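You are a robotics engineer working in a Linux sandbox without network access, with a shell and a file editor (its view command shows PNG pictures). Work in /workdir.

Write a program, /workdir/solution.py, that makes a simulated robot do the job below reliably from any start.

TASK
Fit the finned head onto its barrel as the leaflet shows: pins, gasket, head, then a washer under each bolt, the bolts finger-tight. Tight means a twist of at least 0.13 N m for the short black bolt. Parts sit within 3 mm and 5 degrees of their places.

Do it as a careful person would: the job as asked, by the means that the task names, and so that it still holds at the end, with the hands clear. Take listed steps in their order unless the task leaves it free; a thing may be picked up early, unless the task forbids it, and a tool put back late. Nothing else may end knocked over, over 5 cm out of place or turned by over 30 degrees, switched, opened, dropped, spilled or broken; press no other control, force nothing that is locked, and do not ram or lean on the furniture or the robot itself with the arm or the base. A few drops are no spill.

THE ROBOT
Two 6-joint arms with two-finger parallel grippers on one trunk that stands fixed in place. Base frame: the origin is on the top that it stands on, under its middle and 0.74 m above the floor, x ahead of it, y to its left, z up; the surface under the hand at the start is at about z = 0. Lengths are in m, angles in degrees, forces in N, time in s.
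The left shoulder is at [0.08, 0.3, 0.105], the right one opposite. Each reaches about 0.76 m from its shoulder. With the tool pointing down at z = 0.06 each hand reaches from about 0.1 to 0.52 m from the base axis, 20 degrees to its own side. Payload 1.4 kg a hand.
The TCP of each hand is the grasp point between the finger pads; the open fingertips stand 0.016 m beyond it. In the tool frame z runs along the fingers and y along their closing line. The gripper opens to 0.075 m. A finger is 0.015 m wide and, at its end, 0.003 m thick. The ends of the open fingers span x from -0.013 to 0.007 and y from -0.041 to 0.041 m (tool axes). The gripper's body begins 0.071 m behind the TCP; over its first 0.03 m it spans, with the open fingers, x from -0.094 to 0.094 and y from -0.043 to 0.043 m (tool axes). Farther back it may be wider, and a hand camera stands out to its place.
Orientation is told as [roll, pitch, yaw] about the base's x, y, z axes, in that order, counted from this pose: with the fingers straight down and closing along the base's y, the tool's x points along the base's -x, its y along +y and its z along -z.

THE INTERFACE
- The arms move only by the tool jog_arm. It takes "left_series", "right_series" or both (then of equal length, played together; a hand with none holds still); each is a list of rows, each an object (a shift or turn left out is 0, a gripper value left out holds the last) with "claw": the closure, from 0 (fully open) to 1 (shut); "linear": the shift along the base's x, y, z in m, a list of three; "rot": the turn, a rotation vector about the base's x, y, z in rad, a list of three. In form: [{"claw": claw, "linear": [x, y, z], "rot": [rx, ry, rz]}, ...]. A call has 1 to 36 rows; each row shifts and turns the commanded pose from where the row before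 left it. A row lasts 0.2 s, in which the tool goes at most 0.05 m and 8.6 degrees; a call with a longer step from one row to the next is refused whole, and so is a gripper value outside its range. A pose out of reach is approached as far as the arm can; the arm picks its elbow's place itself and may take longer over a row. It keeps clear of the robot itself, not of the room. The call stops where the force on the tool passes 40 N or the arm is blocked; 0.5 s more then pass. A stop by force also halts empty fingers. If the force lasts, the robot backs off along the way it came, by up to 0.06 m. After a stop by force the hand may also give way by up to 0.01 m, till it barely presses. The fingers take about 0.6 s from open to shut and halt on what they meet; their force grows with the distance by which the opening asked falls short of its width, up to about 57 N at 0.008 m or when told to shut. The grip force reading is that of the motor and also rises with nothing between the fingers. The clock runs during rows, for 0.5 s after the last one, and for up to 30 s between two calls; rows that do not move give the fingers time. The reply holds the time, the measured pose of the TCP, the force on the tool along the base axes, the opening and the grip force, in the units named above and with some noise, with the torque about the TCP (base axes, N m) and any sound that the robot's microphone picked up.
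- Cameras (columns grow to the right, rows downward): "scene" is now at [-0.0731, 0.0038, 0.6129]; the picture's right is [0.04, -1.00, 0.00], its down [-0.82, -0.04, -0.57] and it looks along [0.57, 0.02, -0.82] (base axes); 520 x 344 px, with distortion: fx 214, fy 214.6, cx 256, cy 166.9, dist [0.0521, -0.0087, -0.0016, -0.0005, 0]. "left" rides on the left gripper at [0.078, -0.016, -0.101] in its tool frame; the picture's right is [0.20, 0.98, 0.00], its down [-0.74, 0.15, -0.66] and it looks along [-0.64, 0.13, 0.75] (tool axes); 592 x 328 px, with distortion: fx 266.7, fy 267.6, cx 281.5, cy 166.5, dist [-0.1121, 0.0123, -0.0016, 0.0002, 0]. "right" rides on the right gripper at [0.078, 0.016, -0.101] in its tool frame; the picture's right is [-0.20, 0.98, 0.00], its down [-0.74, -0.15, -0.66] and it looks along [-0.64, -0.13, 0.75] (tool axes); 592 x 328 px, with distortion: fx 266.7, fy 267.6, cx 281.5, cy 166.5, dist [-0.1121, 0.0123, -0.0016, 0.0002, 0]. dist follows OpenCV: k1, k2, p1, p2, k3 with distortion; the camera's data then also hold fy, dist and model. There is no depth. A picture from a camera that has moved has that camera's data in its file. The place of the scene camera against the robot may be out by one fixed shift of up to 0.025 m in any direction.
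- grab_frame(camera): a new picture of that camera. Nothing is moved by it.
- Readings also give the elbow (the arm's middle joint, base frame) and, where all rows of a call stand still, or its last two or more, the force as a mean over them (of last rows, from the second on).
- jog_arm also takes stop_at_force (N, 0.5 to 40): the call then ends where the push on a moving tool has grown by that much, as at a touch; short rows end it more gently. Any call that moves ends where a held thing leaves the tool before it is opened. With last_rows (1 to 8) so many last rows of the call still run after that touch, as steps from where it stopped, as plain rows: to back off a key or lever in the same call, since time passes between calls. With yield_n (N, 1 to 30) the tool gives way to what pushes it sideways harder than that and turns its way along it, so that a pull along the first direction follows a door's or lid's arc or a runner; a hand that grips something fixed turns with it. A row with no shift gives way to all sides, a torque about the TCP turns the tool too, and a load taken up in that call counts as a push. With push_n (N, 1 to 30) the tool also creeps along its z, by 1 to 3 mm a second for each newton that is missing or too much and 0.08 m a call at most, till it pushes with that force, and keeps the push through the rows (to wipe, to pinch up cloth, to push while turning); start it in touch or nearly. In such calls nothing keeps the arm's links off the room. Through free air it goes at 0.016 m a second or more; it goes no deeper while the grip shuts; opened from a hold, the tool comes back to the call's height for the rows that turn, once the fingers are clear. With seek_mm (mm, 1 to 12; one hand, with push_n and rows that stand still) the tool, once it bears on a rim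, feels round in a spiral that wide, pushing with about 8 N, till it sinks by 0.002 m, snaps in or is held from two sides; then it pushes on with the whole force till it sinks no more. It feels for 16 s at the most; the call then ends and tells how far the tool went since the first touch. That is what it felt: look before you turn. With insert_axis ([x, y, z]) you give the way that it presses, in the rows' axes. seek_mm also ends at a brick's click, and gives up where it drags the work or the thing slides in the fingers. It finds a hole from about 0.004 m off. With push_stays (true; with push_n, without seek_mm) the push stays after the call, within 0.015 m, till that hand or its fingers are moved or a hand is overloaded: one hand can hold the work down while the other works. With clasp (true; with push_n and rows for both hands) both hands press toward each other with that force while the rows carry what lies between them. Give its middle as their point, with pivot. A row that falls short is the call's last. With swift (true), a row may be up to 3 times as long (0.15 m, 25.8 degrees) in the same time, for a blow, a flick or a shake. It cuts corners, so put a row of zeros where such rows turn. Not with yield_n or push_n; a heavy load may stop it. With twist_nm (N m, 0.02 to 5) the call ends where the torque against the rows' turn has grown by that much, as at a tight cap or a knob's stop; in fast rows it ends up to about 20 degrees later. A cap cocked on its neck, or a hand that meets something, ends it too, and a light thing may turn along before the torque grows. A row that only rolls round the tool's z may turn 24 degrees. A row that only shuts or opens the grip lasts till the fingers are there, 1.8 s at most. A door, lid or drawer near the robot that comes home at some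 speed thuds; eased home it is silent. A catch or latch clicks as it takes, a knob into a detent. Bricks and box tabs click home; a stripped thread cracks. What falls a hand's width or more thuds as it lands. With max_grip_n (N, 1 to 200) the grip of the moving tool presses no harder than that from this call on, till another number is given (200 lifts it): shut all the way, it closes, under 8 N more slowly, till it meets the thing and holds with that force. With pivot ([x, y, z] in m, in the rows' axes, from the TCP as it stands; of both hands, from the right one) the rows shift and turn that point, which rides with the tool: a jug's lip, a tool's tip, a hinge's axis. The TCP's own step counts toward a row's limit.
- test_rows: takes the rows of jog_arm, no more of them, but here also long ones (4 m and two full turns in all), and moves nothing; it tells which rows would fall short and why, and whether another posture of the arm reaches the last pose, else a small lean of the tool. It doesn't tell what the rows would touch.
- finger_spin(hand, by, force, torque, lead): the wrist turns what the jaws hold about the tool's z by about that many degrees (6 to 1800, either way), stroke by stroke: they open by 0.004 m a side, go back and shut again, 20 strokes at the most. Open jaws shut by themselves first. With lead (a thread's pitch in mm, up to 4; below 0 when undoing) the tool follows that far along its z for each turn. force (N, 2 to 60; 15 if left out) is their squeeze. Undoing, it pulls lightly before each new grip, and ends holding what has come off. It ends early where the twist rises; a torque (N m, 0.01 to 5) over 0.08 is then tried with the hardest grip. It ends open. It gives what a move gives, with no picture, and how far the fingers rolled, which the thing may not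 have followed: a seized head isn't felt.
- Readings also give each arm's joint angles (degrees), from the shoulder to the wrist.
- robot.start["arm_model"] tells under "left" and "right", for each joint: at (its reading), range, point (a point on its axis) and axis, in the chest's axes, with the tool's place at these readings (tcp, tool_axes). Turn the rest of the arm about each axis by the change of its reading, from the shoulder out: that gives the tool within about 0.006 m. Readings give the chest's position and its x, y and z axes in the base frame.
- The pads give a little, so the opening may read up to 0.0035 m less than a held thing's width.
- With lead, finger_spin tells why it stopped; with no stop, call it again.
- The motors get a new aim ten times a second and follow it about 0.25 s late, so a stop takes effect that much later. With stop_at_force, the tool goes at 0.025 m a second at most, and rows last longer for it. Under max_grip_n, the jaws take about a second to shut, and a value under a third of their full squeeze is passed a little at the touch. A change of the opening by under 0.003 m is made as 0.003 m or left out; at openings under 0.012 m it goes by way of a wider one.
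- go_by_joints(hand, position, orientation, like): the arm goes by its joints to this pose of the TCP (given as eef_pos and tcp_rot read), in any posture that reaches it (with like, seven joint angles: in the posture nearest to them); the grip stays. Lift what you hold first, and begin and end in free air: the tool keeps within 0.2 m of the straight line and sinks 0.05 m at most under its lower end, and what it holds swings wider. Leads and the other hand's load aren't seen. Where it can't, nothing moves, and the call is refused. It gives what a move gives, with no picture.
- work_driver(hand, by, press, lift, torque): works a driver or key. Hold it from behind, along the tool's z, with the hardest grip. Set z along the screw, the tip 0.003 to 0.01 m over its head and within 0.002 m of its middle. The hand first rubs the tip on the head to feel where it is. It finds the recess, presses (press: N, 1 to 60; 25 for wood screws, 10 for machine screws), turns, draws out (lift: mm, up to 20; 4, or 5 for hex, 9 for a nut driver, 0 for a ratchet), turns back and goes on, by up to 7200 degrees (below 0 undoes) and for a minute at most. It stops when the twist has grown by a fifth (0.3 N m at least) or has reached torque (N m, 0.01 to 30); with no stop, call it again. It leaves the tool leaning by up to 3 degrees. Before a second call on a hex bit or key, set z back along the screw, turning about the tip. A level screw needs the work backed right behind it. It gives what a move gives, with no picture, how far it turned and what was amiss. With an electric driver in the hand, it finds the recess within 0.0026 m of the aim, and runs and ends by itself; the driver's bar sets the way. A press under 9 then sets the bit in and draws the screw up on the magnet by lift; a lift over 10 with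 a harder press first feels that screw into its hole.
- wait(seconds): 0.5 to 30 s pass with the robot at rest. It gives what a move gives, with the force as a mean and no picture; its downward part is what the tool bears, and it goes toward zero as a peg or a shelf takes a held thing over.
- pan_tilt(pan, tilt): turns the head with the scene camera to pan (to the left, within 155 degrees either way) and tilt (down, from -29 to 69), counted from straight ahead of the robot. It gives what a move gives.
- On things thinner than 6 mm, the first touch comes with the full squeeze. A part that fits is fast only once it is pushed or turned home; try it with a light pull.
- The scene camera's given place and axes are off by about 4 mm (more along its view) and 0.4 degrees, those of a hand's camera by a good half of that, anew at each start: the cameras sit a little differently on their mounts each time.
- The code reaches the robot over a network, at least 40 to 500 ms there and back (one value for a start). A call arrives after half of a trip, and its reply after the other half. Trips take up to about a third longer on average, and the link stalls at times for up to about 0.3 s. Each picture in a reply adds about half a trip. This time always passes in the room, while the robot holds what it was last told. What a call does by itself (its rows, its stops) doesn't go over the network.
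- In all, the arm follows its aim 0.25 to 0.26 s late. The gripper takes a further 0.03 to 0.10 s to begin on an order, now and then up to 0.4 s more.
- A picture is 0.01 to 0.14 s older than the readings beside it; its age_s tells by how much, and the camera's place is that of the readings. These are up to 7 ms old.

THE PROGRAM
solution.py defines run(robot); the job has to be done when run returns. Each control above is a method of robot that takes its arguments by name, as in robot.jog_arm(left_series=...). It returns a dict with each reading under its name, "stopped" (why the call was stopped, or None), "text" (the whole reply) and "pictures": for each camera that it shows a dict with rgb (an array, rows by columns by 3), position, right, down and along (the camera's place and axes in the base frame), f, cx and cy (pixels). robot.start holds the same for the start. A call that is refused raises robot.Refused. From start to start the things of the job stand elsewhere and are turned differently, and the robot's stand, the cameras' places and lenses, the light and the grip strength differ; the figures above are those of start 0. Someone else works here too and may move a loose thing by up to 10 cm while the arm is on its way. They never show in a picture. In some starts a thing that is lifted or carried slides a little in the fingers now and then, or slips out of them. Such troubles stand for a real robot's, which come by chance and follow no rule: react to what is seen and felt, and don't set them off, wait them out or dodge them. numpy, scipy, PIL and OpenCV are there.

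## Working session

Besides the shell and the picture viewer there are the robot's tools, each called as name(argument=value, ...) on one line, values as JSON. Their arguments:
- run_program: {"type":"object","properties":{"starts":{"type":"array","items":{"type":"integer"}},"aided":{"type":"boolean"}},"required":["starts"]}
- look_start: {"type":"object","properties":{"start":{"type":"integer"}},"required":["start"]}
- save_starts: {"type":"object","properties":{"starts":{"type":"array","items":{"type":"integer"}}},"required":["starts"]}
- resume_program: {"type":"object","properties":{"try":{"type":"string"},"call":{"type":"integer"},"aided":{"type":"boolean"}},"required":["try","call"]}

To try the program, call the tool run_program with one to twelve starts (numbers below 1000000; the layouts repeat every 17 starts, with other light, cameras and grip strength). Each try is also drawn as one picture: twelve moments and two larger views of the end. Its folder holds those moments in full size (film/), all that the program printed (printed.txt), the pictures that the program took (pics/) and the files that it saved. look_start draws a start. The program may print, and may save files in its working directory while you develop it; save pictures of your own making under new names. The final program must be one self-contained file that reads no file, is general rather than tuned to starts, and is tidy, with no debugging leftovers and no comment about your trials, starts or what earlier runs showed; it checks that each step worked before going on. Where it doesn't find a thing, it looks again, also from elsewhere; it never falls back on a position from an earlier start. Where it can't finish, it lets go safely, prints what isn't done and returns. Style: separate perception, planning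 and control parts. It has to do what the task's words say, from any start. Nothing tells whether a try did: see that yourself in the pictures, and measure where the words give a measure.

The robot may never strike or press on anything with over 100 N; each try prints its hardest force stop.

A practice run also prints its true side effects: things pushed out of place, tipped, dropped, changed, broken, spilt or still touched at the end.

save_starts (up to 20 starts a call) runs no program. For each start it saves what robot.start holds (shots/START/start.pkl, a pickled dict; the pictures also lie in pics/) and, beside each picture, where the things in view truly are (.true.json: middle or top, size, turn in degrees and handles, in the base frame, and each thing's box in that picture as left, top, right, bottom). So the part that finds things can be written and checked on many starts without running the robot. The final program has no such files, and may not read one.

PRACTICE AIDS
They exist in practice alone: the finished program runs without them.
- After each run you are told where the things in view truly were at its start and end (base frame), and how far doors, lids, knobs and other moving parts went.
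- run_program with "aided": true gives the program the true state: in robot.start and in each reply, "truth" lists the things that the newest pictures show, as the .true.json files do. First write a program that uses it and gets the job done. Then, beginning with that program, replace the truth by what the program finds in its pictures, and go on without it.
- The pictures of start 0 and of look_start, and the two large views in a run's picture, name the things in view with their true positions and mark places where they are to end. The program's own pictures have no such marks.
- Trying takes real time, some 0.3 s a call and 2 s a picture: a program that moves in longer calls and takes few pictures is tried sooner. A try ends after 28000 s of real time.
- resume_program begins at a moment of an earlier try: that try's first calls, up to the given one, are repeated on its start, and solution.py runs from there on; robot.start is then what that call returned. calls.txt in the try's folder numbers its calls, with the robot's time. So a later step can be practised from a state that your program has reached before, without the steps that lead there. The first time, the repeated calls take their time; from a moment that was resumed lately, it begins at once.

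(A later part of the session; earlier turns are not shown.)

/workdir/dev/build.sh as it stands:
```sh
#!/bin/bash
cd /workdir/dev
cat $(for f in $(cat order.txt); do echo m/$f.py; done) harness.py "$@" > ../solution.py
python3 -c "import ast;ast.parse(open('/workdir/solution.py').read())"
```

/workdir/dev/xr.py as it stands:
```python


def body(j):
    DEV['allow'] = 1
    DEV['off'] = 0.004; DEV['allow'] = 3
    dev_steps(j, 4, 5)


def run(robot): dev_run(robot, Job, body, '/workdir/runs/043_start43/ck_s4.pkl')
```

```bash
cd /workdir/dev; cat m/e_calib.py m/e_held.py; sed -n '/^def track/,$p' m/d_vision.py
```

```text
# ---------------------------------------------------------------- perception: calibration

CORNERS = box_corners((-0.05, 0.05), (-0.05, 0.05), [0])


class Calibration:
    """Fits the flaws of both arms and the places of large, level things to all sightings at once."""
    FREE = [0, 1, 2, 5]

    def __init__(self, arms):
        self.arms = arms
        self.sightings, self.landmarks, self.mount_fits = [], [], []
        self.covariance = np.diag(np.tile(FLAW_SPREAD, len(arms)) ** 2)

    def see_fingers(self, kin, picture, width):
        """Finds how the camera sits on the hand from the outline of its fingers."""
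        pose, hidden = picture.pose, picture.hidden
        picture.pose, picture.hidden = np.eye(4), np.zeros_like(hidden)
        outline = finger_outline(width)
        fit = track([picture], inv(kin.mount), lambda eye: outline, spread(3, 0.12), (12, 10, 8, 6, 4, 3, 2, 2),
                    inv(kin.nominal_mount))
        picture.pose, picture.hidden = pose, hidden
        if fit.score > 0.6:
            self.mount_fits.append((kin, untwist(inv(fit.pose @ kin.nominal_mount))))
            self.adjust()
        return fit.score > 0.6

    def count(self, kin=None, thing=None):
        return sum(kin in (None, s[0]) and thing in (None, s[2]) for s in self.sightings)

    def add(self, picture, thing, fit):
        """Takes in a sighting. One that doesn't agree with the earlier ones means that the thing has been moved."""
        noise = inv(fit.information + np.eye(6)) * 0.5 + np.diag(spread(0.35, 0.08) ** 2)
        sighting = [picture.kin, picture.q, thing, inv(picture.pose) @ fit.pose, np.linalg.cholesky(inv(noise)).T]
        if thing in self.landmarks:
            rows, misses = self.equations(*sighting)
            surprise = misses @ np.linalg.solve(rows @ self.covariance @ rows.T + np.eye(6), misses)
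            if surprise > 80 and np.abs(place(fit.pose, CORNERS) - place(thing.pose, CORNERS)).max() > 0.006:
                self.forget(thing)
                thing.pose = thing.first_pose = upright(*fit.pose[:2, 3], thing.pose[2, 3], yaw_of(fit.pose))
        self.sightings.append(sighting)
        self.adjust()
        picture.pose = picture.kin.true(picture.q) @ picture.kin.mount

    def forget(self, thing):
        """Leaves the sightings of a thing that has moved to a copy of it."""
        old = copy.copy(thing)
        self.landmarks = [old if t is thing else t for t in self.landmarks]
        for sighting in self.sightings:
            sighting[2] = old if sighting[2] is thing else sighting[2]

    def turn_round(self, thing):
        half = turn(2, 180)
        thing.pose, thing.first_pose = thing.pose @ half, thing.first_pose @ half
        thing.front_evidence *= -1
        for sighting in self.sightings:
            if sighting[2] is thing:
                sighting[3:] = sighting[3] @ half, sighting[4] @ adjoint(half)
        self.adjust(1)

    def columns(self, kin):
        first = self.arms.index(kin) * len(FLAWS)
        return slice(first, first + len(FLAWS))

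    @staticmethod
    def sensitivity(kin, q, pose):
        """The camera's pose, and how each flaw moves what it sees of a thing, in that thing's frame."""
        frames = kin.true_links(q)
        frames[-1] = frames[-1] @ kin.mount
        local = inv(pose)
        adjoints = np.array([adjoint(local @ f) for f in frames])
        return frames[-1], -adjoints[FLAW_LINK, :, FLAW_AXIS].T

    def equations(self, kin, q, thing, seen, whiten):
        flaw_count = len(self.arms) * len(FLAWS)
        rows = np.zeros((6, flaw_count + 4 * len(self.landmarks)))
        camera, rows[:, self.columns(kin)] = self.sensitivity(kin, q, thing.pose)
        rows[self.FREE, flaw_count + 4 * self.landmarks.index(thing) + np.arange(4)] = 1
        return whiten @ rows, whiten @ untwist(inv(camera @ seen) @ thing.pose)

    def adjust(self, rounds=2):
        landmarks = self.landmarks = list(dict.fromkeys(s[2] for s in self.sightings))
        flaw_count = len(self.arms) * len(FLAWS)
        for _ in range(rounds):
            leeway = np.concatenate([FLAW_SPREAD] * len(self.arms) + [m.leeway for m in landmarks])
            drift = np.concatenate([kin.flaws - FLAW_MEAN for kin in self.arms]
                                   + [untwist(inv(m.first_pose) @ m.pose)[self.FREE] for m in landmarks])
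            normal, slope = np.diag(leeway ** -2), drift * leeway ** -2
            for kin in self.arms:
                fits = [v for k, v in self.mount_fits if k is kin]
                if fits:
                    index = np.arange(len(leeway))[self.columns(kin)][FLAW_LINK == 6]
                    firmness = spread(0.25, 0.1) ** -2
                    normal[index, index] += firmness
                    slope[index] += firmness * (kin.flaws[FLAW_LINK == 6] - np.median(fits, 0))
            for sighting in self.sightings:
                rows, misses = self.equations(*sighting)
                weight = 1 / np.sqrt(1 + misses @ misses / 16)
                normal += weight * rows.T @ rows
                slope += weight * rows.T @ misses
            self.covariance = inv(normal)
            step = -self.covariance @ slope
            for kin in self.arms:
                kin.set_flaws(kin.flaws + step[self.columns(kin)])
            for landmark, (x, y, z, yaw) in zip(landmarks, step[flaw_count:].reshape(-1, 4)):
                landmark.pose = landmark.pose @ upright(x, y, z, yaw / DEG)

    def gain(self, kin, q, landmark):
        """How much a look at a landmark from these joints would teach."""
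        rows = self.sensitivity(kin, q, landmark.pose)[1] / spread(0.6, 0.2)[:, None]
        columns = self.columns(kin)
        known = [self.sensitivity(kin, s[1], s[2].pose)[1] for s in self.sightings if s[0] is kin and s[2] is landmark]
        if known:
            rows[self.FREE] -= (np.mean(known, 0) / spread(0.6, 0.2)[:, None])[self.FREE]
        return np.linalg.slogdet(np.eye(6) + rows @ self.covariance[columns, columns] @ rows.T)[1]


# ---------------------------------------------------------------- perception: parts in the hand and on the stack

PINCH = np.array([-0.001, 0, 0.009])
# How far off its seat a part may be: sideways and up in millimetres, tilted in degrees.
SEAT_SLACK = {"pin": (1.8, 2, 5), "gasket": (3, 2.8, 2.5), "head": (3, 2.4, 2), "washer": (2.7, 1.8, 5), "bolt": (2.5, 3, 5)}


def marks_of(name):
    """Points that a camera should see to tell where a part is."""
    return SHAPES[name](Z)[::8, :3] if name in FRONTS else CORES[name]


def fit_in_hand(pictures, hand, held, shape):
    """Fits a part that was gripped in a certain way; the fit's pose counts from the hand's."""
    def outline(eye):
        return carried(held, shape(place(inv(held), eye)))
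    fit = track(pictures, hand, outline, spread((1.2, 0.8, 1.2), (1, 2, 1)), (4, 3, 3, 2, 2), pivot=PINCH)
    fit.pose = inv(hand) @ fit.pose @ held
    return fit


def fit_slipped(pictures, hand, held, shape):
    """Fits a part that may have slid down between the fingers, or swung about them."""
    down = unit(-hand[2, :3] * (1, 0, 1))
    slips = [shift(*PINCH + down * slide) @ turn(1, swing) @ shift(*-PINCH)
             for slide in (-0.003, 0, 0.003, 0.006) for swing in (0, -6, 6, -13, 13, -22, 22)]
    return max((fit_in_hand(pictures, hand, slip @ held, shape) for slip in slips), key=lambda fit: fit.support)


def fit_on_stack(pictures, name, goal):
    """Fits a part at its seat or, if that is plainly better, beside or over it; what is sunk in the stack is left out."""
    sunk = {"pin": 0.014, "bolt": 0.04}.get(name, -1)

    def outline(eye):
        edges = SHAPES[name](eye)
        return edges[edges[:, 2] > sunk]
    if name == "washer":
        offsets, leeway = [(0, 0, 0), *ring(0, 0.003, 6), *ring(0, 0.006, 10)], spread((2, 2, 0.15), (0.5, 0.5, 0.01))
    else:
        offsets = Z * np.arange(0, 0.042 if name == "bolt" else 0.014, 0.003)[:, None]
        leeway = spread(1.5, (1, 1, 1 if name in FRONTS else 0.01))
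    fits = [track(pictures, shift(*offset) @ goal, outline, leeway, (4, 3, 2, 2)) for offset in offsets]
    return max(fits, key=lambda fit: fit.support + 0.08 * is_seated(name, fit.pose, goal))


def find_on_stack(pictures, name, goal):
    """The pose of a part near its seat, or None. A bright pin hardly shows on the deck, but the dark hole is gone."""
    fit = fit_on_stack(pictures, name, goal)
    say('   inspect', name, 'score %.2f shown %.2f' % (fit.score, fit.shown), gap(goal, fit.pose) / U6, dev_miss(Thing(name, fit.pose)))  # DEV
    if name == "pin":
        darkness = np.mean([hole_darkness(picture, place(goal, PIN_DEPTH * Z)) for picture in pictures])
        say('   darkness %.2f' % darkness)  # DEV
        return None if darkness > 0.5 else fit.pose if fit.score > 0.6 else goal
    if name == "washer":
        say('   brass', [round(brass_share(picture, fit.pose), 2) for picture in pictures])  # DEV
        return fit.pose if fit.score > 0.55 and max(brass_share(picture, fit.pose) for picture in pictures) > 0.5 else None
    return fit.pose if fit.score > (0.4 if name == "bolt" else 0.5) else None


def is_seated(name, pose, goal):
    if pose is None:
        return False
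    miss, (sideways, up, tilt) = gap(goal, pose) / spread(1, 1), SEAT_SLACK[name]
    return norm(miss[:2]) < sideways and abs(miss[2]) < up and norm(miss[3:5]) < tilt


def stands_proud(pictures, goal):
    """Whether a bolt is seen higher than it should be."""
    pose = find_on_stack(pictures, "bolt", goal)
    return pose is not None and (pose - goal)[2, 3] > 0.003


def brass_share(picture, pose):
    """How much of a washer's top, or else of its near side, has the colour of brass."""
    side = ring(WASHER_THICKNESS / 2, 0.011, 16)
    side = side[side @ (place(inv(pose), picture.pose[:3, 3]) * (1, 1, 0)) > 0]
    brass = np.where(picture.hidden, np.nan, cue(picture, "washer"))
    return max(agreed(look_up(picture, brass, place(pose, face))) for face in (ring(WASHER_THICKNESS, 0.0083, 16), side))


def hole_darkness(picture, mouth):
    """By what share a small hole in the deck is darker than the deck round it."""
    inside, beside = (picture.sample(picture.pixels(mouth + ring(0, radius, 12)))[0].mean(1) for radius in (0.002, 0.009))
    return 1 - np.median(inside) / np.median(beside)
def track(pictures, pose, shape, leeway, reaches=(6, 5, 4, 3, 2, 2), centre=None, pivot=(0, 0, 0)):
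    """Draws a shape onto the edges in the pictures, within a leeway along its own axes and about a pivot.

    A shape is a function that gives the outline seen from a point in the thing's own frame.
    """
    centre = pose if centre is None else centre
    stiff = adjoint(inv(shift(*pivot))) / leeway[:, None]
    firmness = stiff.T @ stiff
    for reach in reaches:
        found = []
        for picture in pictures:
            outline = shape(place(inv(pose), picture.pose[:3, 3]))
            found.append((picture, outline[:, :3], *nearest_edges(picture, inv(picture.pose) @ pose, outline, reach)))
        weight = np.concatenate([f[4] for f in found])
        for _ in range(2):
            misses, slopes = zip(*[edge_misses(f[0], pose, *f[1:4]) for f in found])
            misses, slopes = np.concatenate(misses), np.vstack(slopes)
            weighted = slopes.T * (weight / (1 + (misses / (0.25 * reach)) ** 2))
            step = -np.linalg.solve(weighted @ slopes + firmness,
                                    weighted @ misses + firmness @ untwist(inv(centre) @ pose))
            pose = pose @ twist(step)
    shown = np.concatenate([f[5] for f in found])
    agree = (weight > 0) & (np.abs(misses + slopes @ step) < 0.8)
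    return Fit(pose, agree, shown, weighted @ slopes)


def edge_misses(picture, pose, points, targets, normals):
    """Distances in pixels from the edges, and how they change with a twist of the pose."""
    local = inv(picture.pose) @ pose
    seen = place(local, points)
    pixels = picture.project(seen)
    pull = np.stack([((picture.project(seen + 1e-6 * axis) - pixels) * normals).sum(1) * 1e6
                     for axis in local[:3, :3].T], 1)
    return ((pixels - targets) * normals).sum(1), np.c_[pull, np.cross(points, pull)]


def edge_directions(picture):
    """Eight maps of how surely an edge of each direction passes near a pixel."""
    if not hasattr(picture, "directions"):
        image = cv2.GaussianBlur(picture.smooth, (0, 0), 0.7)
        gx, gy = cv2.Sobel(image, cv2.CV_32F, 1, 0) / 8, cv2.Sobel(image, cv2.CV_32F, 0, 1) / 8
        a, b = (gx * gx - gy * gy).mean(2), (2 * gx * gy).mean(2)
        maps = [np.maximum((a * np.cos(k * np.pi / 4) + b * np.sin(k * np.pi / 4)) / (np.hypot(a, b) + 9), 0) ** 2
                for k in range(8)]
        picture.directions = np.array([cv2.GaussianBlur(cv2.dilate(m, np.ones((3, 3))), (0, 0), 1.2) for m in maps],
                                      np.float32)
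    return np.where(picture.hidden, np.float32(0.3), picture.directions)


def search(picture, poses, shape, reach):
    """Slides each pose's outline over the picture; gives the best places, best first."""
    border, half = 60, reach // 2
    maps = np.pad(edge_directions(picture), ((0, 0),) + ((2 * half + border,) * 2,) * 2,
                  constant_values=0.3)[:, ::2, ::2]
    found = []
    for pose in poses:
        local = inv(picture.pose) @ pose
        outline = shape(inv(local)[:3, 3])
        pixels, normals = edge_pixels(picture, local, outline)
        bins = np.rint(np.arctan2(normals[:, 1], normals[:, 0]) / (np.pi / 8)).astype(int) % 8
        corners = np.rint((pixels + border) / 2).astype(int)
        inside = ((corners >= 0) & (corners < np.array(maps.shape[:0:-1]) - 2 * half - 1)).all(1)
        votes = np.full((2 * half + 1,) * 2, 0.3 * (~inside).sum(), np.float32)
        for k, (j, i) in zip(bins[inside], corners[inside]):
            votes += maps[k, i:i + 2 * half + 1, j:j + 2 * half + 1]
        i, j = np.unravel_index(votes.argmax(), votes.shape)
        middle = pixels.mean(0)
        rays = picture.local_rays([middle, middle + 2 * np.array([j - half, i - half])])
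        found.append((votes.max() / len(outline), picture.pose @ twist(np.r_[0, 0, 0, aligning(*rays)]) @ local))
    return [pose for _, pose in sorted(found, key=lambda f: -f[0])]


def locate(picture, poses, shape, reach=48, tries=4):
    """Finds a large part that lies near one of these poses, free in all six directions."""
    eye, guesses = picture.pose[:3, 3], []
    for pose, roll, scale in itertools.product(poses, (-4, 0, 4), (-0.08, 0, 0.08)):
        sight = pose[:3, 3] - eye
        guesses.append(shift(*sight * scale) @ turned_about(pose, eye, unit(sight) * roll * DEG))
    fits = [track([picture], pose, shape, spread(10, 3)) for pose in search(picture, guesses, shape, reach)[:tries]]
    return max(fits, key=lambda fit: fit.score * min(fit.shown, 0.6))


def locate_level(picture, poses, shape, reach, leeway, tries=4):
    """Finds a large part that lies level, at the height of these poses and near one of them."""
    fits = []
    for pose in search(picture, poses, shape, reach)[:tries]:
        level = upright(*picture.on_level(picture.pixels(pose[:3, 3]), poses[0][2, 3])[0], yaw_of(pose))
        fits.append(track([picture], level, shape, leeway, (4, 3, 3, 2, 2)))
    return max(fits, key=lambda fit: fit.score * min(fit.shown, 0.8))
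```

```bash
cd /workdir/runs; grep -h "trying again" 04[1-6]*/out.txt | sed 's/row [0-9]*//' | sort | uniq -c | sort -rn; grep -l "isn't where" 04[1-6]*/out.txt; ls 047_start92; head -c 1500 047_start92/printed.txt; cd ../dev; sed -n '1,/^def track/p' m/d_vision.py
```

```text
     18 trying again, because no grip reaches the washer
     16 trying again, because the arm was stopped in a straight move
     13 trying again, because the washer isn't on its seat
      9 trying again, because the arm was stopped on its way
      9 trying again, because no grip reaches the gasket
      7 trying again, because a bolt isn't where it was
      6 trying again, because the arm was stopped in a small move
      5 trying again, because the arm was stopped in a turn
      5 trying again, because no place to look from
      5 trying again, because no grip reaches the pin
      5 trying again, because no free way for the arm
      4 trying again, because the fingers didn't close on the washer as planned
      3 trying again, because the gasket isn't on its seat
      3 trying again, because the fingers didn't close on the bolt as planned
      3 trying again, because no grip reaches the bolt
      2 trying again, because the washer has slipped out of the fingers
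      2 trying again, because the hand doesn't get to the bolt
      2 trying again, because the bolt isn't on its seat
      2 trying again, because not found: barrel
      2 trying again, because a washer has been pushed aside
      2 trying again, because a bolt is stuck before it is down
      1 trying again, because the bolt doesn't go in
      1 trying again, because a pin isn't where it was
045_start55/out.txt
045_start57/out.txt
046_start74/out.txt
calls.txt
ck_s0.pkl
ck_s1.pkl
ck_s10.pkl
ck_s2.pkl
ck_s3.pkl
ck_s4.pkl
ck_s5.pkl
ck_s6.pkl
ck_s7.pkl
ck_s8.pkl
ck_s9.pkl
film
film.png
log.pkl
out.txt
pics
printed.txt
solution.py


# ---------------------------------------------------------------- perception: pictures and edges

class Picture:
    """A camera's picture. Its pose is the camera's in the frame that things are sought in."""

    def __init__(self, data):
        self.rgb = np.ascontiguousarray(data["rgb"])
        self.smooth = cv2.GaussianBlur(self.rgb.astype(np.float32), (0, 0), 0.7)
        self.lens = np.array([[data["f"], 0, data["cx"]], [0, data["fy"], data["cy"]], [0, 0, 1]])
        self.dist = np.array(data["dist"], float)
        axes = np.array([data["right"], data["down"], data["along"]]).T
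        self.pose = frame(Rotation.from_matrix(axes).as_matrix(), data["position"])
        self.height, self.width = self.rgb.shape[:2]
        self.hidden = np.zeros((self.height, self.width), bool)

    def project(self, local):
        """Pixels of points given in the camera's frame."""
        depth = np.maximum(local[..., 2], 0.5 * np.hypot(local[..., 0], local[..., 1]) + 1e-6)
        x, y = local[..., 0] / depth, local[..., 1] / depth
        k1, k2, p1, p2, k3 = self.dist
        r = x * x + y * y
        gain = 1 + r * (k1 + r * (k2 + r * k3))
        u = x * gain + 2 * p1 * x * y + p2 * (r + 2 * x * x)
        v = y * gain + p1 * (r + 2 * y * y) + 2 * p2 * x * y
        return np.stack([u * self.lens[0, 0] + self.lens[0, 2], v * self.lens[1, 1] + self.lens[1, 2]], -1)

    def pixels(self, points):
        return self.project(place(inv(self.pose), points))

    def local_rays(self, pixels):
        flat = cv2.undistortPointsIter(np.asarray(pixels, float).reshape(-1, 1, 2), self.lens, self.dist,
                                       None, None, (cv2.TERM_CRITERIA_COUNT, 30, 0)).reshape(-1, 2)
        return unit(np.c_[flat, np.ones(len(flat))])

    def on_level(self, pixels, z):
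        """Where the rays of these pixels meet a level plane."""
        rays = self.local_rays(pixels) @ self.pose[:3, :3].T
        return self.pose[:3, 3] + rays * ((z - self.pose[2, 3]) / np.minimum(rays[:, 2:], -1e-3))

    def shows(self, pixels):
        u, v = np.moveaxis(np.rint(pixels).astype(int), -1, 0)
        inside = (u > 2) & (u < self.width - 3) & (v > 2) & (v < self.height - 3)
        return inside & ~self.hidden[np.clip(v, 0, self.height - 1), np.clip(u, 0, self.width - 1)]

    def sample(self, pixels, image=None):
        u, v = np.moveaxis(np.asarray(pixels, np.float32), -1, 0)
        return cv2.remap(self.smooth if image is None else image, np.atleast_2d(u), np.atleast_2d(v),
                         cv2.INTER_CUBIC, borderMode=cv2.BORDER_REPLICATE)

    def cover(self, hulls, grow=3):
        """Mask of the convex bodies given by their corners."""
        mask = np.zeros(self.hidden.shape, np.uint8)
        for corners in hulls:
            cv2.fillConvexPoly(mask, cv2.convexHull(np.rint(self.pixels(corners)).astype(np.int32)), 1)
        return cv2.dilate(mask, np.ones((2 * grow + 1,) * 2, np.uint8)) > 0

    def without(self, hulls):
        """This picture with some convex bodies blanked out."""
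        picture = copy.copy(self)
        picture.hidden = self.hidden | self.cover(hulls, 2)
        return picture


# An outline is an array of edge samples: place, direction, and whether the side to the left of
# that direction is darker (-1), brighter (1) or either (0).

def arc(x, y, z, radius, count, shade=0, start=0.0, sweep=360.0):
    a = (start + (np.arange(count) + 0.5) * sweep / count) * DEG
    zero = np.zeros(count)
    return np.c_[x + radius * np.cos(a), y + radius * np.sin(a), zero + z, -np.sin(a), np.cos(a), zero, zero + shade]


def segment(a, b, count, shade=0):
    a, b = np.array(a, float), np.array(b, float)
    steps = (np.arange(count) + 1) / (count + 1)
    return np.c_[a + np.outer(steps, b - a), np.tile(unit(b - a), (count, 1)), np.full(count, shade)]


def rounded_box(half_x, half_y, radius, z, shade=0):
    parts = []
    for k in range(4):
        a, b = (half_x, half_y) if k % 2 == 0 else (half_y, half_x)
        side = np.vstack([segment((a, radius - b, z), (a, b - radius, z), 26, shade),
                          arc(a - radius, b - radius, z, radius, 6, shade, 0, 90)])
        parts.append(carried(turn(2, 90 * k), side))
    return np.vstack(parts)


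def flanks(x, y, low, high, radius, eye, count, shade=0):
    """The two sides of an upright cylinder as seen from a point; the shade is that of its inside."""
    toward = unit(np.array([eye[0] - x, eye[1] - y, 0]))
    across = np.cross(Z, toward) * radius
    foot, top = np.array([x, y, low]), np.array([x, y, high])
    near = toward * radius ** 2 / max(np.hypot(eye[0] - x, eye[1] - y), radius)
    return np.vstack([segment(foot + across + near, top + across + near, count, shade),
                      segment(top - across + near, foot - across + near, count, shade)])


def unhidden(outline, eye, cylinders):
    """The samples that no upright cylinder (x, y, low, high, radius) hides from a point."""
    points, rays = outline[:, :3], eye - outline[:, :3]
    keep = np.ones(len(outline), bool)
    rise = np.where(np.abs(rays[:, 2]) < 1e-9, 1e-9, rays[:, 2])
    for x, y, low, high, radius in cylinders:
        span = np.sort([(low + 2e-4 - points[:, 2]) / rise, (high - 2e-4 - points[:, 2]) / rise], axis=0).clip(0, 1)
        offset = points[:, :2] - (x, y)
        share = (-(offset * rays[:, :2]).sum(1) / ((rays[:, :2] ** 2).sum(1) + 1e-12)).clip(*span)
        keep &= (span[1] <= span[0]) | (norm(offset + share[:, None] * rays[:, :2], axis=1) > radius - 2e-4)
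    return outline[keep]


def box_edges(x, y, low, high, half_x, half_y, eye, count, shade=0):
    """The top edges of a box, and the bottom edges of the sides that face a point."""
    corners = np.array([(x + half_x, y - half_y, 0), (x + half_x, y + half_y, 0),
                        (x - half_x, y + half_y, 0), (x - half_x, y - half_y, 0)])
    edges = []
    for a, b in zip(corners, np.roll(corners, -1, 0)):
        n = int(count * norm(b - a) / (4 * (half_x + half_y))) + 1
        faces = np.cross(b - a, Z) @ unit(eye - a) > 0.15 * norm(b - a)
        edges.append(segment(a + Z * high, b + Z * high, n, 0 if faces else shade))
        if faces:
            edges.append(segment(a + Z * (low + 0.0008), b + Z * (low + 0.0008), n, -1))
    return np.vstack(edges)


def carried(pose, outline):
    return np.c_[place(pose, outline[:, :3]), outline[:, 3:6] @ pose[:3, :3].T, outline[:, 6]]


def edge_pixels(picture, local, outline):
    """Pixels and normals of an outline that has the given pose in the camera's frame."""
    pixels = picture.project(place(local, outline[:, :3]))
    along = unit(picture.project(place(local, outline[:, :3] + 1e-4 * outline[:, 3:6])) - pixels)
    return pixels, np.c_[along[:, 1], -along[:, 0]]


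def nearest_edges(picture, local, outline, reach):
    """For each sample the edge nearest to it in the picture: pixel, normal and weight."""
    pixels, normals = edge_pixels(picture, local, outline)
    steps = np.arange(-reach - 1, reach + 1.01, 0.5)
    profile = picture.sample(pixels[:, None] + steps[None, :, None] * normals[:, None])
    change = profile[:, 2:] - profile[:, :-2]
    strength = np.where(outline[:, 6:] * change.sum(2) < 0, 0, norm(change, axis=2) / 1.73)
    steps, middle = steps[2:-2], strength[:, 1:-1]
    peak = (middle >= strength[:, 2:]) & (middle >= strength[:, :-2])
    merit = np.where(peak, middle * np.exp(-0.5 * (steps / (0.7 * reach)) ** 2), 0)
    rows, best = np.arange(len(outline)), merit.argmax(1)
    a, b, c = (strength[rows, best + k] for k in range(3))
    offset = steps[best] + 0.25 * (a - c) / np.minimum(a - 2 * b + c, -1e-6)
    shown = picture.shows(pixels)
    weight = np.where(shown & (merit.max(1) > 2.5), np.minimum(b / 12, 1), 0)
    return pixels + offset[:, None] * normals, normals, weight, shown


class Fit:
    """A pose fitted to edges, the share of the visible outline that agrees, and its sharpness."""

    def __init__(self, pose, agree, shown, information):
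        self.pose, self.information = pose, information
        self.score, self.shown = agree.sum() / (shown.sum() + 5), shown.mean()
        self.support = agree.sum() / (shown.sum() + 30)


def track(pictures, pose, shape, leeway, reaches=(6, 5, 4, 3, 2, 2), centre=None, pivot=(0, 0, 0)):
```

```bash
cd /workdir/runs; for s in 045_start55 045_start57 046_start74; do echo == $s; grep -B6 -A6 -m1 "isn't where" $s/out.txt | cut -c1-170; done; sed -n '60,200p' ../dev/lib.py; cat ../dev/res.sh
```

```text
== 045_start55
[85 208s c19]    inspect pin score 0.62 shown 1.00 [ 0.36 -0.25  0.32  0.11 -0.08 -0.  ] {vs true [0.1 0.2 0.3] tilt 0}
[85 208s c19]    darkness 0.33
[86 210s c19] CHECKPOINT s1 call 86
[86 210s c19] ===== 1 pin 1
[86 210s c28] PLAN pin left cost 3.8  at [398.98 195.9   14.18] tilt 46 -> -45
[88 224s c28]    confirm 0.06 [1.63 0.62 0.27] {vs true [  7.9 -28.5   1.6] tilt 90}
trying again, because a pin isn't where it was
   at [('persist', 2583), ('fit_part', 2502), ('fetch', 2284), ('approach', 2214)]
[98 256s c30]    candidate pin 0.85 [392.14 226.44  12.75] L {vs true [-0.5  1.4 -0.2] tilt 90}
[98 256s c34] PLAN pin left cost 3.7  at [392.14 226.44  12.75] tilt 44 -> -45
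[100 268s c34]    confirm 0.83 [ 1.02 -0.13 -0.15] {vs true [ 0.5  1.1 -0.2] tilt 90}
[102 271s c34]    confirm 0.89 [-0.14 -0.2   0.15] {vs true [0.4 0.9 0.1] tilt 90}
[105 277s c34]    at grip [ 0.19  0.17  0.46 -0.24  0.77 -0.18] F [ 0.1 -1.   0.2]
== 045_start57
[376 822s c59]    lowered to 21.9 F [-1.2  0.3  0. ] [0.35 0.38] 0.0158
[382 830s c59]    inspect bolt score 0.67 shown 1.00 [-0.43 -0.38 -0.27  0.27 -0.2  -0.  ] {vs true [-0.5 -0.5  0.2] tilt 0}
[383 832s c59] CHECKPOINT s9 call 383
[383 832s c59] ===== 9 bolt 1
[383 832s c60] PLAN bolt right cost 0.8  at [ 277.77 -165.1    16.44] tilt -38 -> 44
[386 844s c60]    confirm 0.16 [-0.43 -0.37 -0.02] {vs true [-19.1  14.9 -20.7] tilt 0}
trying again, because a bolt isn't where it was
   at [('persist', 2583), ('fit_part', 2502), ('fetch', 2284), ('approach', 2214)]
[396 870s c66]    candidate bolt 0.89 [ 422.09 -363.89   16.39] L {vs true [ 0.3 -0.9  0.4] tilt 83}
[396 870s c66]    candidate bolt 0.67 [ 403.2  -298.03   15.74] L {vs true [-6.6 -1.1 -0.2] tilt 83}
[404 893s c70]    candidate bolt 0.80 [ 422.9  -364.12   16.03] L {vs true [ 1.1 -1.2  0. ] tilt 83}
[404 893s c70]    candidate bolt 0.67 [ 404.28 -296.58   15.43] L {vs true [-5.5  0.4 -0.6] tilt 83}
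[412 914s c75]    candidate bolt 1.06 [ 421.71 -363.78   16.83] L {vs true [-0.1 -0.8  0.8] tilt 83}
== 046_start74
[372 774s c78]    inspect bolt score 0.61 shown 1.00 [-0.43  0.21 -0.2  -0.22 -0.06 -0.  ] {vs true [-0.5  0.3  0.3] tilt 0}
[373 776s c78] CHECKPOINT s11 call 373
[373 776s c78] ===== 11 bolt 3
[373 776s c97] PLAN bolt right cost 7.8 detour at [ 415.2  -296.84   16.8 ] tilt 40 -> 40
[375 800s c97]    confirm 0.38 [-0.2   0.27  0.39] {vs true [-0.4 -0.2  1.3] tilt 83}
[377 803s c97]    confirm 0.35 [ 0.47 -0.29 -0.35] {vs true [-0.  -0.4  0.9] tilt 83}
trying again, because a bolt isn't where it was
   at [('persist', 2642), ('fit_part', 2561), ('fetch', 2315), ('approach', 2238)]
[388 834s c99]    register 3 261 score 0.63 [ 0.52  0.22  0.67 -0.03 -0.17 -0.01]
[396 856s c102]    register 3 155 score 0.64 [ 0.72  0.52  0.57  0.17 -0.17  0.21]
[396 856s c105]    candidate bolt 0.82 [ 415.22 -296.62   16.25] L {vs true [ 0.3 -0.2  0.2] tilt 83}
[398 863s c106]    view merit 3.01 sight [ 0.08  0.09 -0.11]
[400 868s c106]    view merit 4.76 sight [ 0.17 -0.04 -0.14]
        for o in d:
            if 'yaw' in o: out[(o['name'],tuple(o['centre']))]=o
    return list(out.values())
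def reg(p,pose,shape,lee=spread(3,.6)):
    f=track([p],pose,shape,lee); p.pose=pose@inv(f.pose)@p.pose; return f
def start(s):
    d=pickle.load(open(f'/workdir/shots/{s}/start.pkl','rb')); p=Picture(d['pictures']['scene']); p.cam='scene'; p.truth=things(s); p.n=s; return p
def one(truth,n): return [o for o in truth if o['name']==n and 'yaw' in o]

def alltruth(run):
    T={}
    for name,k,r,x in log(run):
        for o in r.get('truth') or []:
            if 'yaw' in o: T[o['name'],tuple(o['centre'])]=o
    return list(T.values())
NAMES={'barrel':('finned cylinder barrel',.09),'gasket':('copper head gasket',.024),'head':('finned cylinder head',.008),'gasket board':('gasket board',0),'bolt board':('bolt board',0),'leaflet':('leaflet',0)}
def truepose(T,n):
    o=one(T,NAMES[n][0])[0]; return upright(*o['centre'][:2],NAMES[n][1],o['yaw'])@shift(0,.011*(n=='gasket'),0)
SURV=['024_start20']+['025_start%d'%s for s in (21,32,33,30,29,24,27,25)]
def truebench(T):
    b=Bench(); b.things=[Thing(n,truepose(T,n)) for n in NAMES if one(T,NAMES[n][0])]; return b
def survey(run):
    """hand pictures with final calibration; bench as believed; truth"""
    L=log(run); x=L[-1][3]; T=alltruth(run); b=Bench(); b.things=[Thing(n,P) for n,P,_ in x['things']]; out=[]
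    for p in shots(run):
        if p.cam!='scene' and p.n>12:
            p.kin.set_flaws(x[p.cam][1]); p.pose=p.kin.true(p.q)@p.kin.mount; out.append(p)
    return out,b,T
VERB=[0]
def say(*a):
    if VERB[0]: print(*a)
def replay(run):
    L=log(run); R=type('R',(),{'start':L[0][2]}); w=Workplace(R); pics={'left':[],'right':[]}; A={a.side:a for a in w.arms}
    for a in w.arms: w.calibration.see_fingers(a.kin,a.picture(R.start['pictures'][a.side]),a.width)
    for p in shots(run):
        if p.cam=='scene': w.scene=p; continue
        a=A[p.cam]; p.kin=a.kin; p.pose=a.kin.true(p.q)@a.kin.mount; a.lens=p; a.reading=PARKED.copy(); a.play=np.zeros(6); a.width=p.w
        if p.n<=12:
            if p.w>.07: w.calibration.see_fingers(a.kin,p,p.w)
            continue
        if not w.bench.things: w.bench.things=[Thing(n,P) for n,P,_ in p.x['things']]
        k=len(pics[p.cam]); b=w.bench['barrel']; w.sight(p,[b])
        for t in w.bench.things:
            if not w.calibration.count(thing=t): t.pose=shift(*(b.pose-b.first_pose)[:3,3])@t.first_pose
        if k: w.sight(p,w.bench.all(*LANDMARKS[1:]))
        pics[p.cam].append(p)
    for p in pics['left']+pics['right']: p.pose=p.kin.true(p.q)@p.kin.mount
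    return w,pics,alltruth(run)
def loadsv(s):
    th,ps,T=pickle.load(open('/workdir/dev/sv_%s.pkl'%s,'rb')); b=Bench(); b.things=[Thing(*t) for t in th]; P=[]
    for d in ps: p=Picture.__new__(Picture); p.__dict__.update(d); p.smooth=cv2.GaussianBlur(p.rgb.astype(np.float32),(0,0),0.7); P.append(p)
    return b,P,T
TN={'pin':'locating pin','washer':'thick washer','bolt':'short black bolt'}
SV=[20,21,32,33,30,29,24,27,25]
def bench_at(p):
    b=Bench()
    for n,P,F in p.x['things']:
        t=Thing(n,P); t.fitted=[Thing(*f) for f in F]; b.things.append(t)
    return b
SV=[20,21,32,33,30,29,24,27,25,35,36,37,38,39,40,41,42,43,44,46,47]
#!/bin/bash
# res.sh RUN FIRST LAST [extra python]  -> builds a resume program, prints try and call
cd /workdir/dev
D=$(ls -d ../runs/$1* | head -1); N=$(basename $D)
cat > xr.py <<F


def body(j):
    DEV['allow'] = 1
    $4
    dev_steps(j, $2, $3)


def run(robot): dev_run(robot, Job, body, '/workdir/runs/$N/ck_s$2.pkl')
F
./build.sh xr.py; echo $N; grep "CHECKPOINT s$2 " $D/out.txt
```

```bash
cd /workdir/dev; sed -n '40,200p' m/a_geom.py; cat m/e_small.py
```

```text
    return pose


def shift(x=0.0, y=0.0, z=0.0):
    return frame(None, (x, y, z))


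def turn(axis, angle):
    """Rotation about the x, y or z axis (0, 1, 2)."""
    i, j = (axis + 1) % 3, (axis + 2) % 3
    pose = np.eye(4)
    pose[i, i] = pose[j, j] = np.cos(angle * DEG)
    pose[j, i] = np.sin(angle * DEG)
    pose[i, j] = -pose[j, i]
    return pose


def upright(x, y, z, yaw=0.0):
    return shift(x, y, z) @ turn(2, yaw)


def yaw_of(pose):
    return np.arctan2(pose[1, 0], pose[0, 0]) / DEG


def wrap(angle, period=360.0):
    return (angle + period / 2) % period - period / 2


def unit(v):
    return v / np.maximum(norm(v, axis=-1, keepdims=True), 1e-12)


def angle_between(a, b):
    return np.arccos(np.clip(unit(a) @ unit(b), -1, 1)) / DEG


def place(pose, points):
    return np.asarray(points) @ pose[:3, :3].T + pose[:3, 3]


def box_corners(xs, ys, zs):
    return np.array(list(itertools.product(xs, ys, zs)), float)


def twist(v):
    """Pose from a shift and a rotation vector."""
    return frame(cv2.Rodrigues(np.array(v[3:], float))[0], v[:3])


def untwist(pose):
    return np.r_[pose[:3, 3], Rotation.from_matrix(pose[:3, :3]).as_rotvec()]


def adjoint(pose):
    rot = pose[:3, :3]
    out = np.zeros((6, 6))
    out[:3, :3] = out[3:, 3:] = rot
    out[:3, 3:] = np.cross(pose[:3, 3], rot.T).T
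    return out


def gap(start, goal):
    """Shift and rotation vector, in base axes, that lead from one pose to another."""
    return np.r_[goal[:3, 3] - start[:3, 3],
                 Rotation.from_matrix(goal[:3, :3] @ start[:3, :3].T).as_rotvec()]


def turned_about(pose, point, rotvec):
    return shift(*point) @ twist(np.r_[0, 0, 0, rotvec]) @ shift(*-np.asarray(point)) @ pose


def aligning(a, b):
    """Rotation vector of the shortest turn from direction a to direction b."""
    return unit(np.cross(a, b)) * angle_between(a, b) * DEG


def spread(mm, deg):
    """Six standard deviations from three in millimetres and three in degrees."""
    return np.r_[np.broadcast_to(mm, 3) * MM, np.broadcast_to(deg, 3) * DEG]


# ---------------------------------------------------------------- perception: finding the small parts

def ring(z, radius, count):
    return arc(0, 0, z, radius, count)[:, :3]


def column(low, high, count, y=0.0):
    return np.linspace((0, y, low), (0, y, high), count)


# Points inside a part, and points just beside it, in its own frame. A part that lies has its x down.
CORES = {"pin": np.vstack([column(0.001, 0.023, 5), ring(0.001, 0.0035, 6), ring(0.023, 0.0035, 6)]),
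         "washer": ring(0.003, 0.0083, 8),
         "bolt": np.vstack([column(0.004, 0.054, 8), column(0.048, 0.054, 2, 0.0055), column(0.048, 0.054, 2, -0.0055)])}
HALOS = {"pin": np.vstack([column(0.002, 0.022, 2, y) for y in (-0.013, 0.013)]),
         "washer": np.vstack([ring(0.003, 0.016, 6), ring(0.004, 0.001, 2)]),
         "bolt": np.vstack([column(0.004, 0.036, 4, y) for y in (-0.0085, 0.0085)] + [column(-0.006, 0.064, 2)])}
# A rod's silhouette: places along it and beside it, and for its ends how far their rims bulge.
PROFILES = {"pin": np.array([(s, r, 0) for s in (4, 10, 15, 21) for r in (-5, 5)] + [(0, 0, -5), (24, 0, 5)] * 2) * MM,
            "bolt": np.array([(s, r, 0) for s in (4, 13, 24, 36) for r in (-4.7, 4.7)] + [(0, 0, -4), (58, 0, 8)] * 2
                             + [(s, r, 0) for s in (49, 55) for r in (-8.5, 8.5)] + [(45, -8, -6), (45, 8, -6)]) * MM}
# Along a part that lies: places, the radius at each, and where its weight acts.
KEELS = {"pin": (np.linspace(0.003, 0.021, 4), np.full(4, 0.005), 0.012),
         "bolt": (np.r_[np.linspace(0.002, 0.041, 8), 0.0457, 0.055], np.r_[np.full(8, 0.0047), 0.0103, 0.0083], 0.036)}
SURE = 0.62     # the trust from which on a part counts as found
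RACK_HOLES = {"pin": ("gasket board", [(0.07, -0.025), (0.07, 0.02)]),
              "bolt": ("bolt board", [(x, 0.075) for x in (-0.075, -0.025, 0.025, 0.075)])}


def cue(picture, name):
    """How much each pixel looks like a part: brass by its colour, black by its darkness, steel by its glint."""
    rgb = picture.smooth + 8
    r, g, b = np.moveaxis(rgb, -1, 0)
    if name == "washer":
        return np.clip((np.log(r / b) - 0.33) / 0.25, 0, 1) * np.clip((g / r - 0.52) / 0.1, 0, 1)
    if name == "bolt":
        light = np.log(rgb.max(2))
        return np.clip((np.percentile(light[~picture.hidden], 65) - light - 0.3) / 0.4, 0, 1) * (g < 1.2 * r)
    light = np.log(rgb.min(2))
    near, far = (np.sort([np.roll(light, step, (0, 1)) for step in np.rint(ring(0, radius, 16)[:, :2]).astype(int)], 0)
                 for radius in (4, 11))
    glint = light - np.minimum(near[-1] + 0.02, far[-2] + 0.12)
    return cv2.GaussianBlur(cv2.dilate(np.clip(glint / 0.08, 0, 1), np.ones((3, 3))), (0, 0), 1.2)


def look_up(picture, image, points, *layer):
    """A map's values at points; not a number where the picture doesn't tell."""
    u, v = np.moveaxis(np.rint(picture.pixels(points)).astype(int), -1, 0)
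    inside = (u >= 0) & (u < picture.width) & (v >= 0) & (v < picture.height)
    near = norm(points - picture.pose[:3, 3], axis=-1) < 0.45
    return np.where(inside & near, image[(*layer, v * inside, u * inside)], np.nan)


def agreed(values):
    """The mean of the values that tell something, which counts for less if they are few."""
    return np.nansum(values, 0) / (np.isfinite(values).sum(0) + 0.4)


def heights(blocks, points):
    """The height of the top of whatever is at these places."""
    tops = np.zeros(points.shape[:-1])
    for block in blocks:
        inside = (np.abs(place(block.inverse, points * (1, 1, 0) + block.pose[2, 3] * Z))[..., :2] < block.half[:2]).all(-1)
        tops = np.maximum(tops, inside * (block.pose[2, 3] + block.half[2]))
    return tops


def standing(blocks, spots):
    poses = np.tile(np.eye(4), (len(spots), 1, 1))
    poses[:, :2, 3], poses[:, 2, 3] = spots[:, :2], heights(blocks, spots)
    return poses


def lying(name, blocks, spots, yaws):
    """Poses in which a rod rests with its weight over these spots and its axis along these yaws."""
    places, radii, middle = KEELS[name]
    ways = np.c_[np.cos(yaws * DEG), np.sin(yaws * DEG), 0 * yaws]
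    floor = heights(blocks, spots[:, None] + ways[:, None] * (places - middle)[:, None]) + radii
    pitches = np.arange(-24, 24.1, 1.5) * DEG
    rests = (floor[:, None] - np.sin(pitches)[:, None] * (places - middle)).max(2)
    pitch = pitches[rests.argmin(1)][:, None]
    axes, across = ways * np.cos(pitch) + Z * np.sin(pitch), np.cross(Z, ways)
    poses = np.tile(np.eye(4), (len(spots), 1, 1))
    poses[:, :3] = np.stack([np.cross(across, axes), across, axes,
                             np.c_[spots[:, :2], rests.min(1)] - axes * middle], -1)
    return poses


def lies(pose):
    return abs(pose[2, 2]) < 0.7


def overlap(part, other):
    core = place(part.pose, CORES[part.name])
    return min(block.distance(core).min() for block in other.blocks()) < 0.001


def leeway_of(name, pose):
    """How far a part may be from a guess that has it rest on something."""
    return spread((1, 4, 4), (8, 2, 0.01)) if lies(pose) else spread((4, 4, 0.25 if name == "washer" else 1), (1, 1, 0.01))


class PartFinder:
    """Finds small parts of one kind in several pictures at once."""
    MASKED_ABOVE = {"pin": 0.03, "washer": 0.021, "bolt": 0.0085}
    RACK_BONUS = {"pin": 0.0, "washer": 0.0, "bolt": 0.3}

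    def __init__(self, name, pictures, bench, on_stack=False):
        self.name, self.pictures, self.bench = name, pictures, bench
        self.ground = [block for thing in bench.all(*LANDMARKS) for block in thing.blocks()]
        self.solids = [block for block in bench.blocks(bench.all(name)) if block.corners()[:, 2].max() > 0.0085]
        masked = [c for c in (block.corners() for block in self.solids)
                  if c[:, 2].max() > self.MASKED_ABOVE[name] and not on_stack]
        self.cues = [np.where(p.hidden | p.cover(masked, 1), np.nan, cue(p, name)).astype(np.float32) for p in pictures]

    def read(self, points):
        return np.array([look_up(picture, cues, points) for picture, cues in zip(self.pictures, self.cues)])

    def edge_votes(self, poses):
        """How well the pictures' edges run along the silhouettes of rods at these poses."""
        origins, axes, votes = poses[:, None, :3, 3], poses[:, None, :3, 2], []
        places, sides, bulges = PROFILES[self.name].T[..., None]
        for picture, cues in zip(self.pictures, self.cues):
            view = unit(picture.pose[:3, 3] - origins)
            across = unit(np.cross(axes, view))
            along = np.cross(view, across)
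            points = origins + axes * places + across * sides + along * bulges * np.abs((axes * view).sum(2, keepdims=True))
            du, dv = np.moveaxis(picture.pixels(origins + along * MM) - picture.pixels(origins), -1, 0)
            bins = (np.rint(np.arctan2(dv, du) * 8 / np.pi).astype(int) + 4 * (bulges[:, 0] == 0)) % 8
            votes.append(look_up(picture, edge_directions(picture) + 0 * cues, points, bins))
        return agreed(np.array(votes)).mean(1)

    def merit(self, poses):
        """How much more the insides of parts at these poses look like a part than their surroundings."""
        core, halo = (np.einsum("nij,mj->nmi", poses[:, :3, :3], p) + poses[:, None, :3, 3]
                      for p in (CORES[self.name], HALOS[self.name]))
        inside = self.read(core)
        if self.name == "pin":
            top = core[..., 2] > core[..., 2].max(1, keepdims=True) - 0.004
            inside = np.fmax.reduce(np.where(top, inside, np.nan), axis=2, keepdims=True)
        return agreed(inside).mean(1) - 0.7 * agreed(self.read(halo)).mean(1)

    def guesses(self, middle, radius):
        steps = np.arange(-radius, radius, 0.003 if radius > 0.03 else 0.002)
        spots = box_corners(middle[0] + steps, middle[1] + steps, [0])
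        spots = spots[within_reach(spots) | (radius < 0.03)]
        spots[:, 2] = heights(self.ground, spots)
        ups = {"pin": (0.009, PIN_LENGTH), "washer": (0.003,), "bolt": (0.007, 0.014)}[self.name]
        cues = np.max([agreed(self.read(spots + Z * up)) for up in ups], 0)
        spots = spots[np.argsort(-cues)[:np.clip((cues > 0.1).sum(), 400, 2500)]]
        if self.name == "washer":
            rims = (spots[:, None] + ring(0, 0.0083, 6)).reshape(-1, 3)
            return standing(self.ground, np.unique(np.rint(rims * (500, 500, 0)), axis=0) / 500)
        yaws = np.arange(0, 360, 10.0) if self.name == "bolt" else np.arange(0, 180, 20.0)
        poses = lying(self.name, self.ground, np.repeat(spots, len(yaws), 0), np.tile(yaws, len(spots)))
        return np.concatenate([poses, standing(self.ground, spots)])

    def in_rack(self):
        board, holes = RACK_HOLES.get(self.name, (None, []))
        return [shift(*place(self.bench[board].pose, (x, y, BOARD_Z))) for x, y in holes]

    def shape(self, pose):
        blocks = [block for block in self.solids if block.distance(pose[:3, 3]) < 0.2]

        def outline(eye):
            edges = SHAPES[self.name](eye)
            shown = in_sight(place(pose, eye), place(pose, edges[:, :3]), blocks)
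            return edges[shown] if shown.any() else edges[:1]
        return outline

    def fit(self, pose, bonus=0.0):
        """A part fitted from a guess; its trust tells how well its edges and its looks agree with the pictures."""
        point = Thing(self.name, pose).middle
        pictures = [p for p in self.pictures if norm(point - p.pose[:3, 3]) < 0.4 and p.shows(p.pixels(point))]
        fit = track(pictures or self.pictures, pose, self.shape(pose), leeway_of(self.name, pose), (4, 3, 2, 2))
        part = Thing(self.name, fit.pose)
        part.trust = fit.support + 0.4 * self.merit(fit.pose[None])[0] + bonus
        return part

    def confirm(self, pose):
        """The part at a pose or, if one shows much better there, just beside it; None if none shows."""
        untold = np.isnan(self.read(place(pose, CORES[self.name]))).mean()
        first = self.fit(pose, self.RACK_BONUS[self.name] * untold)
        for part in self.find(first.middle, 0.009, 5):
            is_alike = abs(part.pose[:3, 2] @ pose[:3, 2]) > 0.94 and overlap(part, Thing(self.name, pose))
            if is_alike and part.trust > max(first.trust + 0.15, SURE):
                return part
        say('   confirm %.2f' % first.trust, (first.pose - pose)[:3, 3] * 1e3, dev_miss(first))  # DEV
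        return first if first.trust > 0.24 + 0.09 * len(self.pictures) else None

    def find(self, middle, radius, tries=60):
        """The parts round a place, the surest first."""
        poses = self.guesses(middle, radius)
        merits = self.merit(poses)
        parts = [self.fit(pose, self.RACK_BONUS[self.name]) for pose in self.in_rack()
                 if norm((pose[:3, 3] - middle)[:2]) < 1.4 * radius]
        if self.name in PROFILES:
            likely = np.argsort(-merits)[:20000]
            poses, merits = poses[likely], 0.4 * merits[likely] + self.edge_votes(poses[likely])
        middles = poses[:, :3, 3] + poses[:, :3, 2] * BODIES[self.name][-1][3] / 2
        for _ in range(tries):
            best = merits.argmax()
            parts.append(self.fit(poses[best]))
            apart = norm((middles - middles[best])[:, :2], axis=1)
            alike = poses[:, :3, 2] @ poses[best, :3, 2] > 0.92
            merits -= (apart < 0.005) * alike + 0.04 * (apart < 0.02)
        found = []
        for part in sorted(parts, key=lambda part: -part.trust):
            if not any(overlap(part, other) for other in found):
                found.append(part)
        return found
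```

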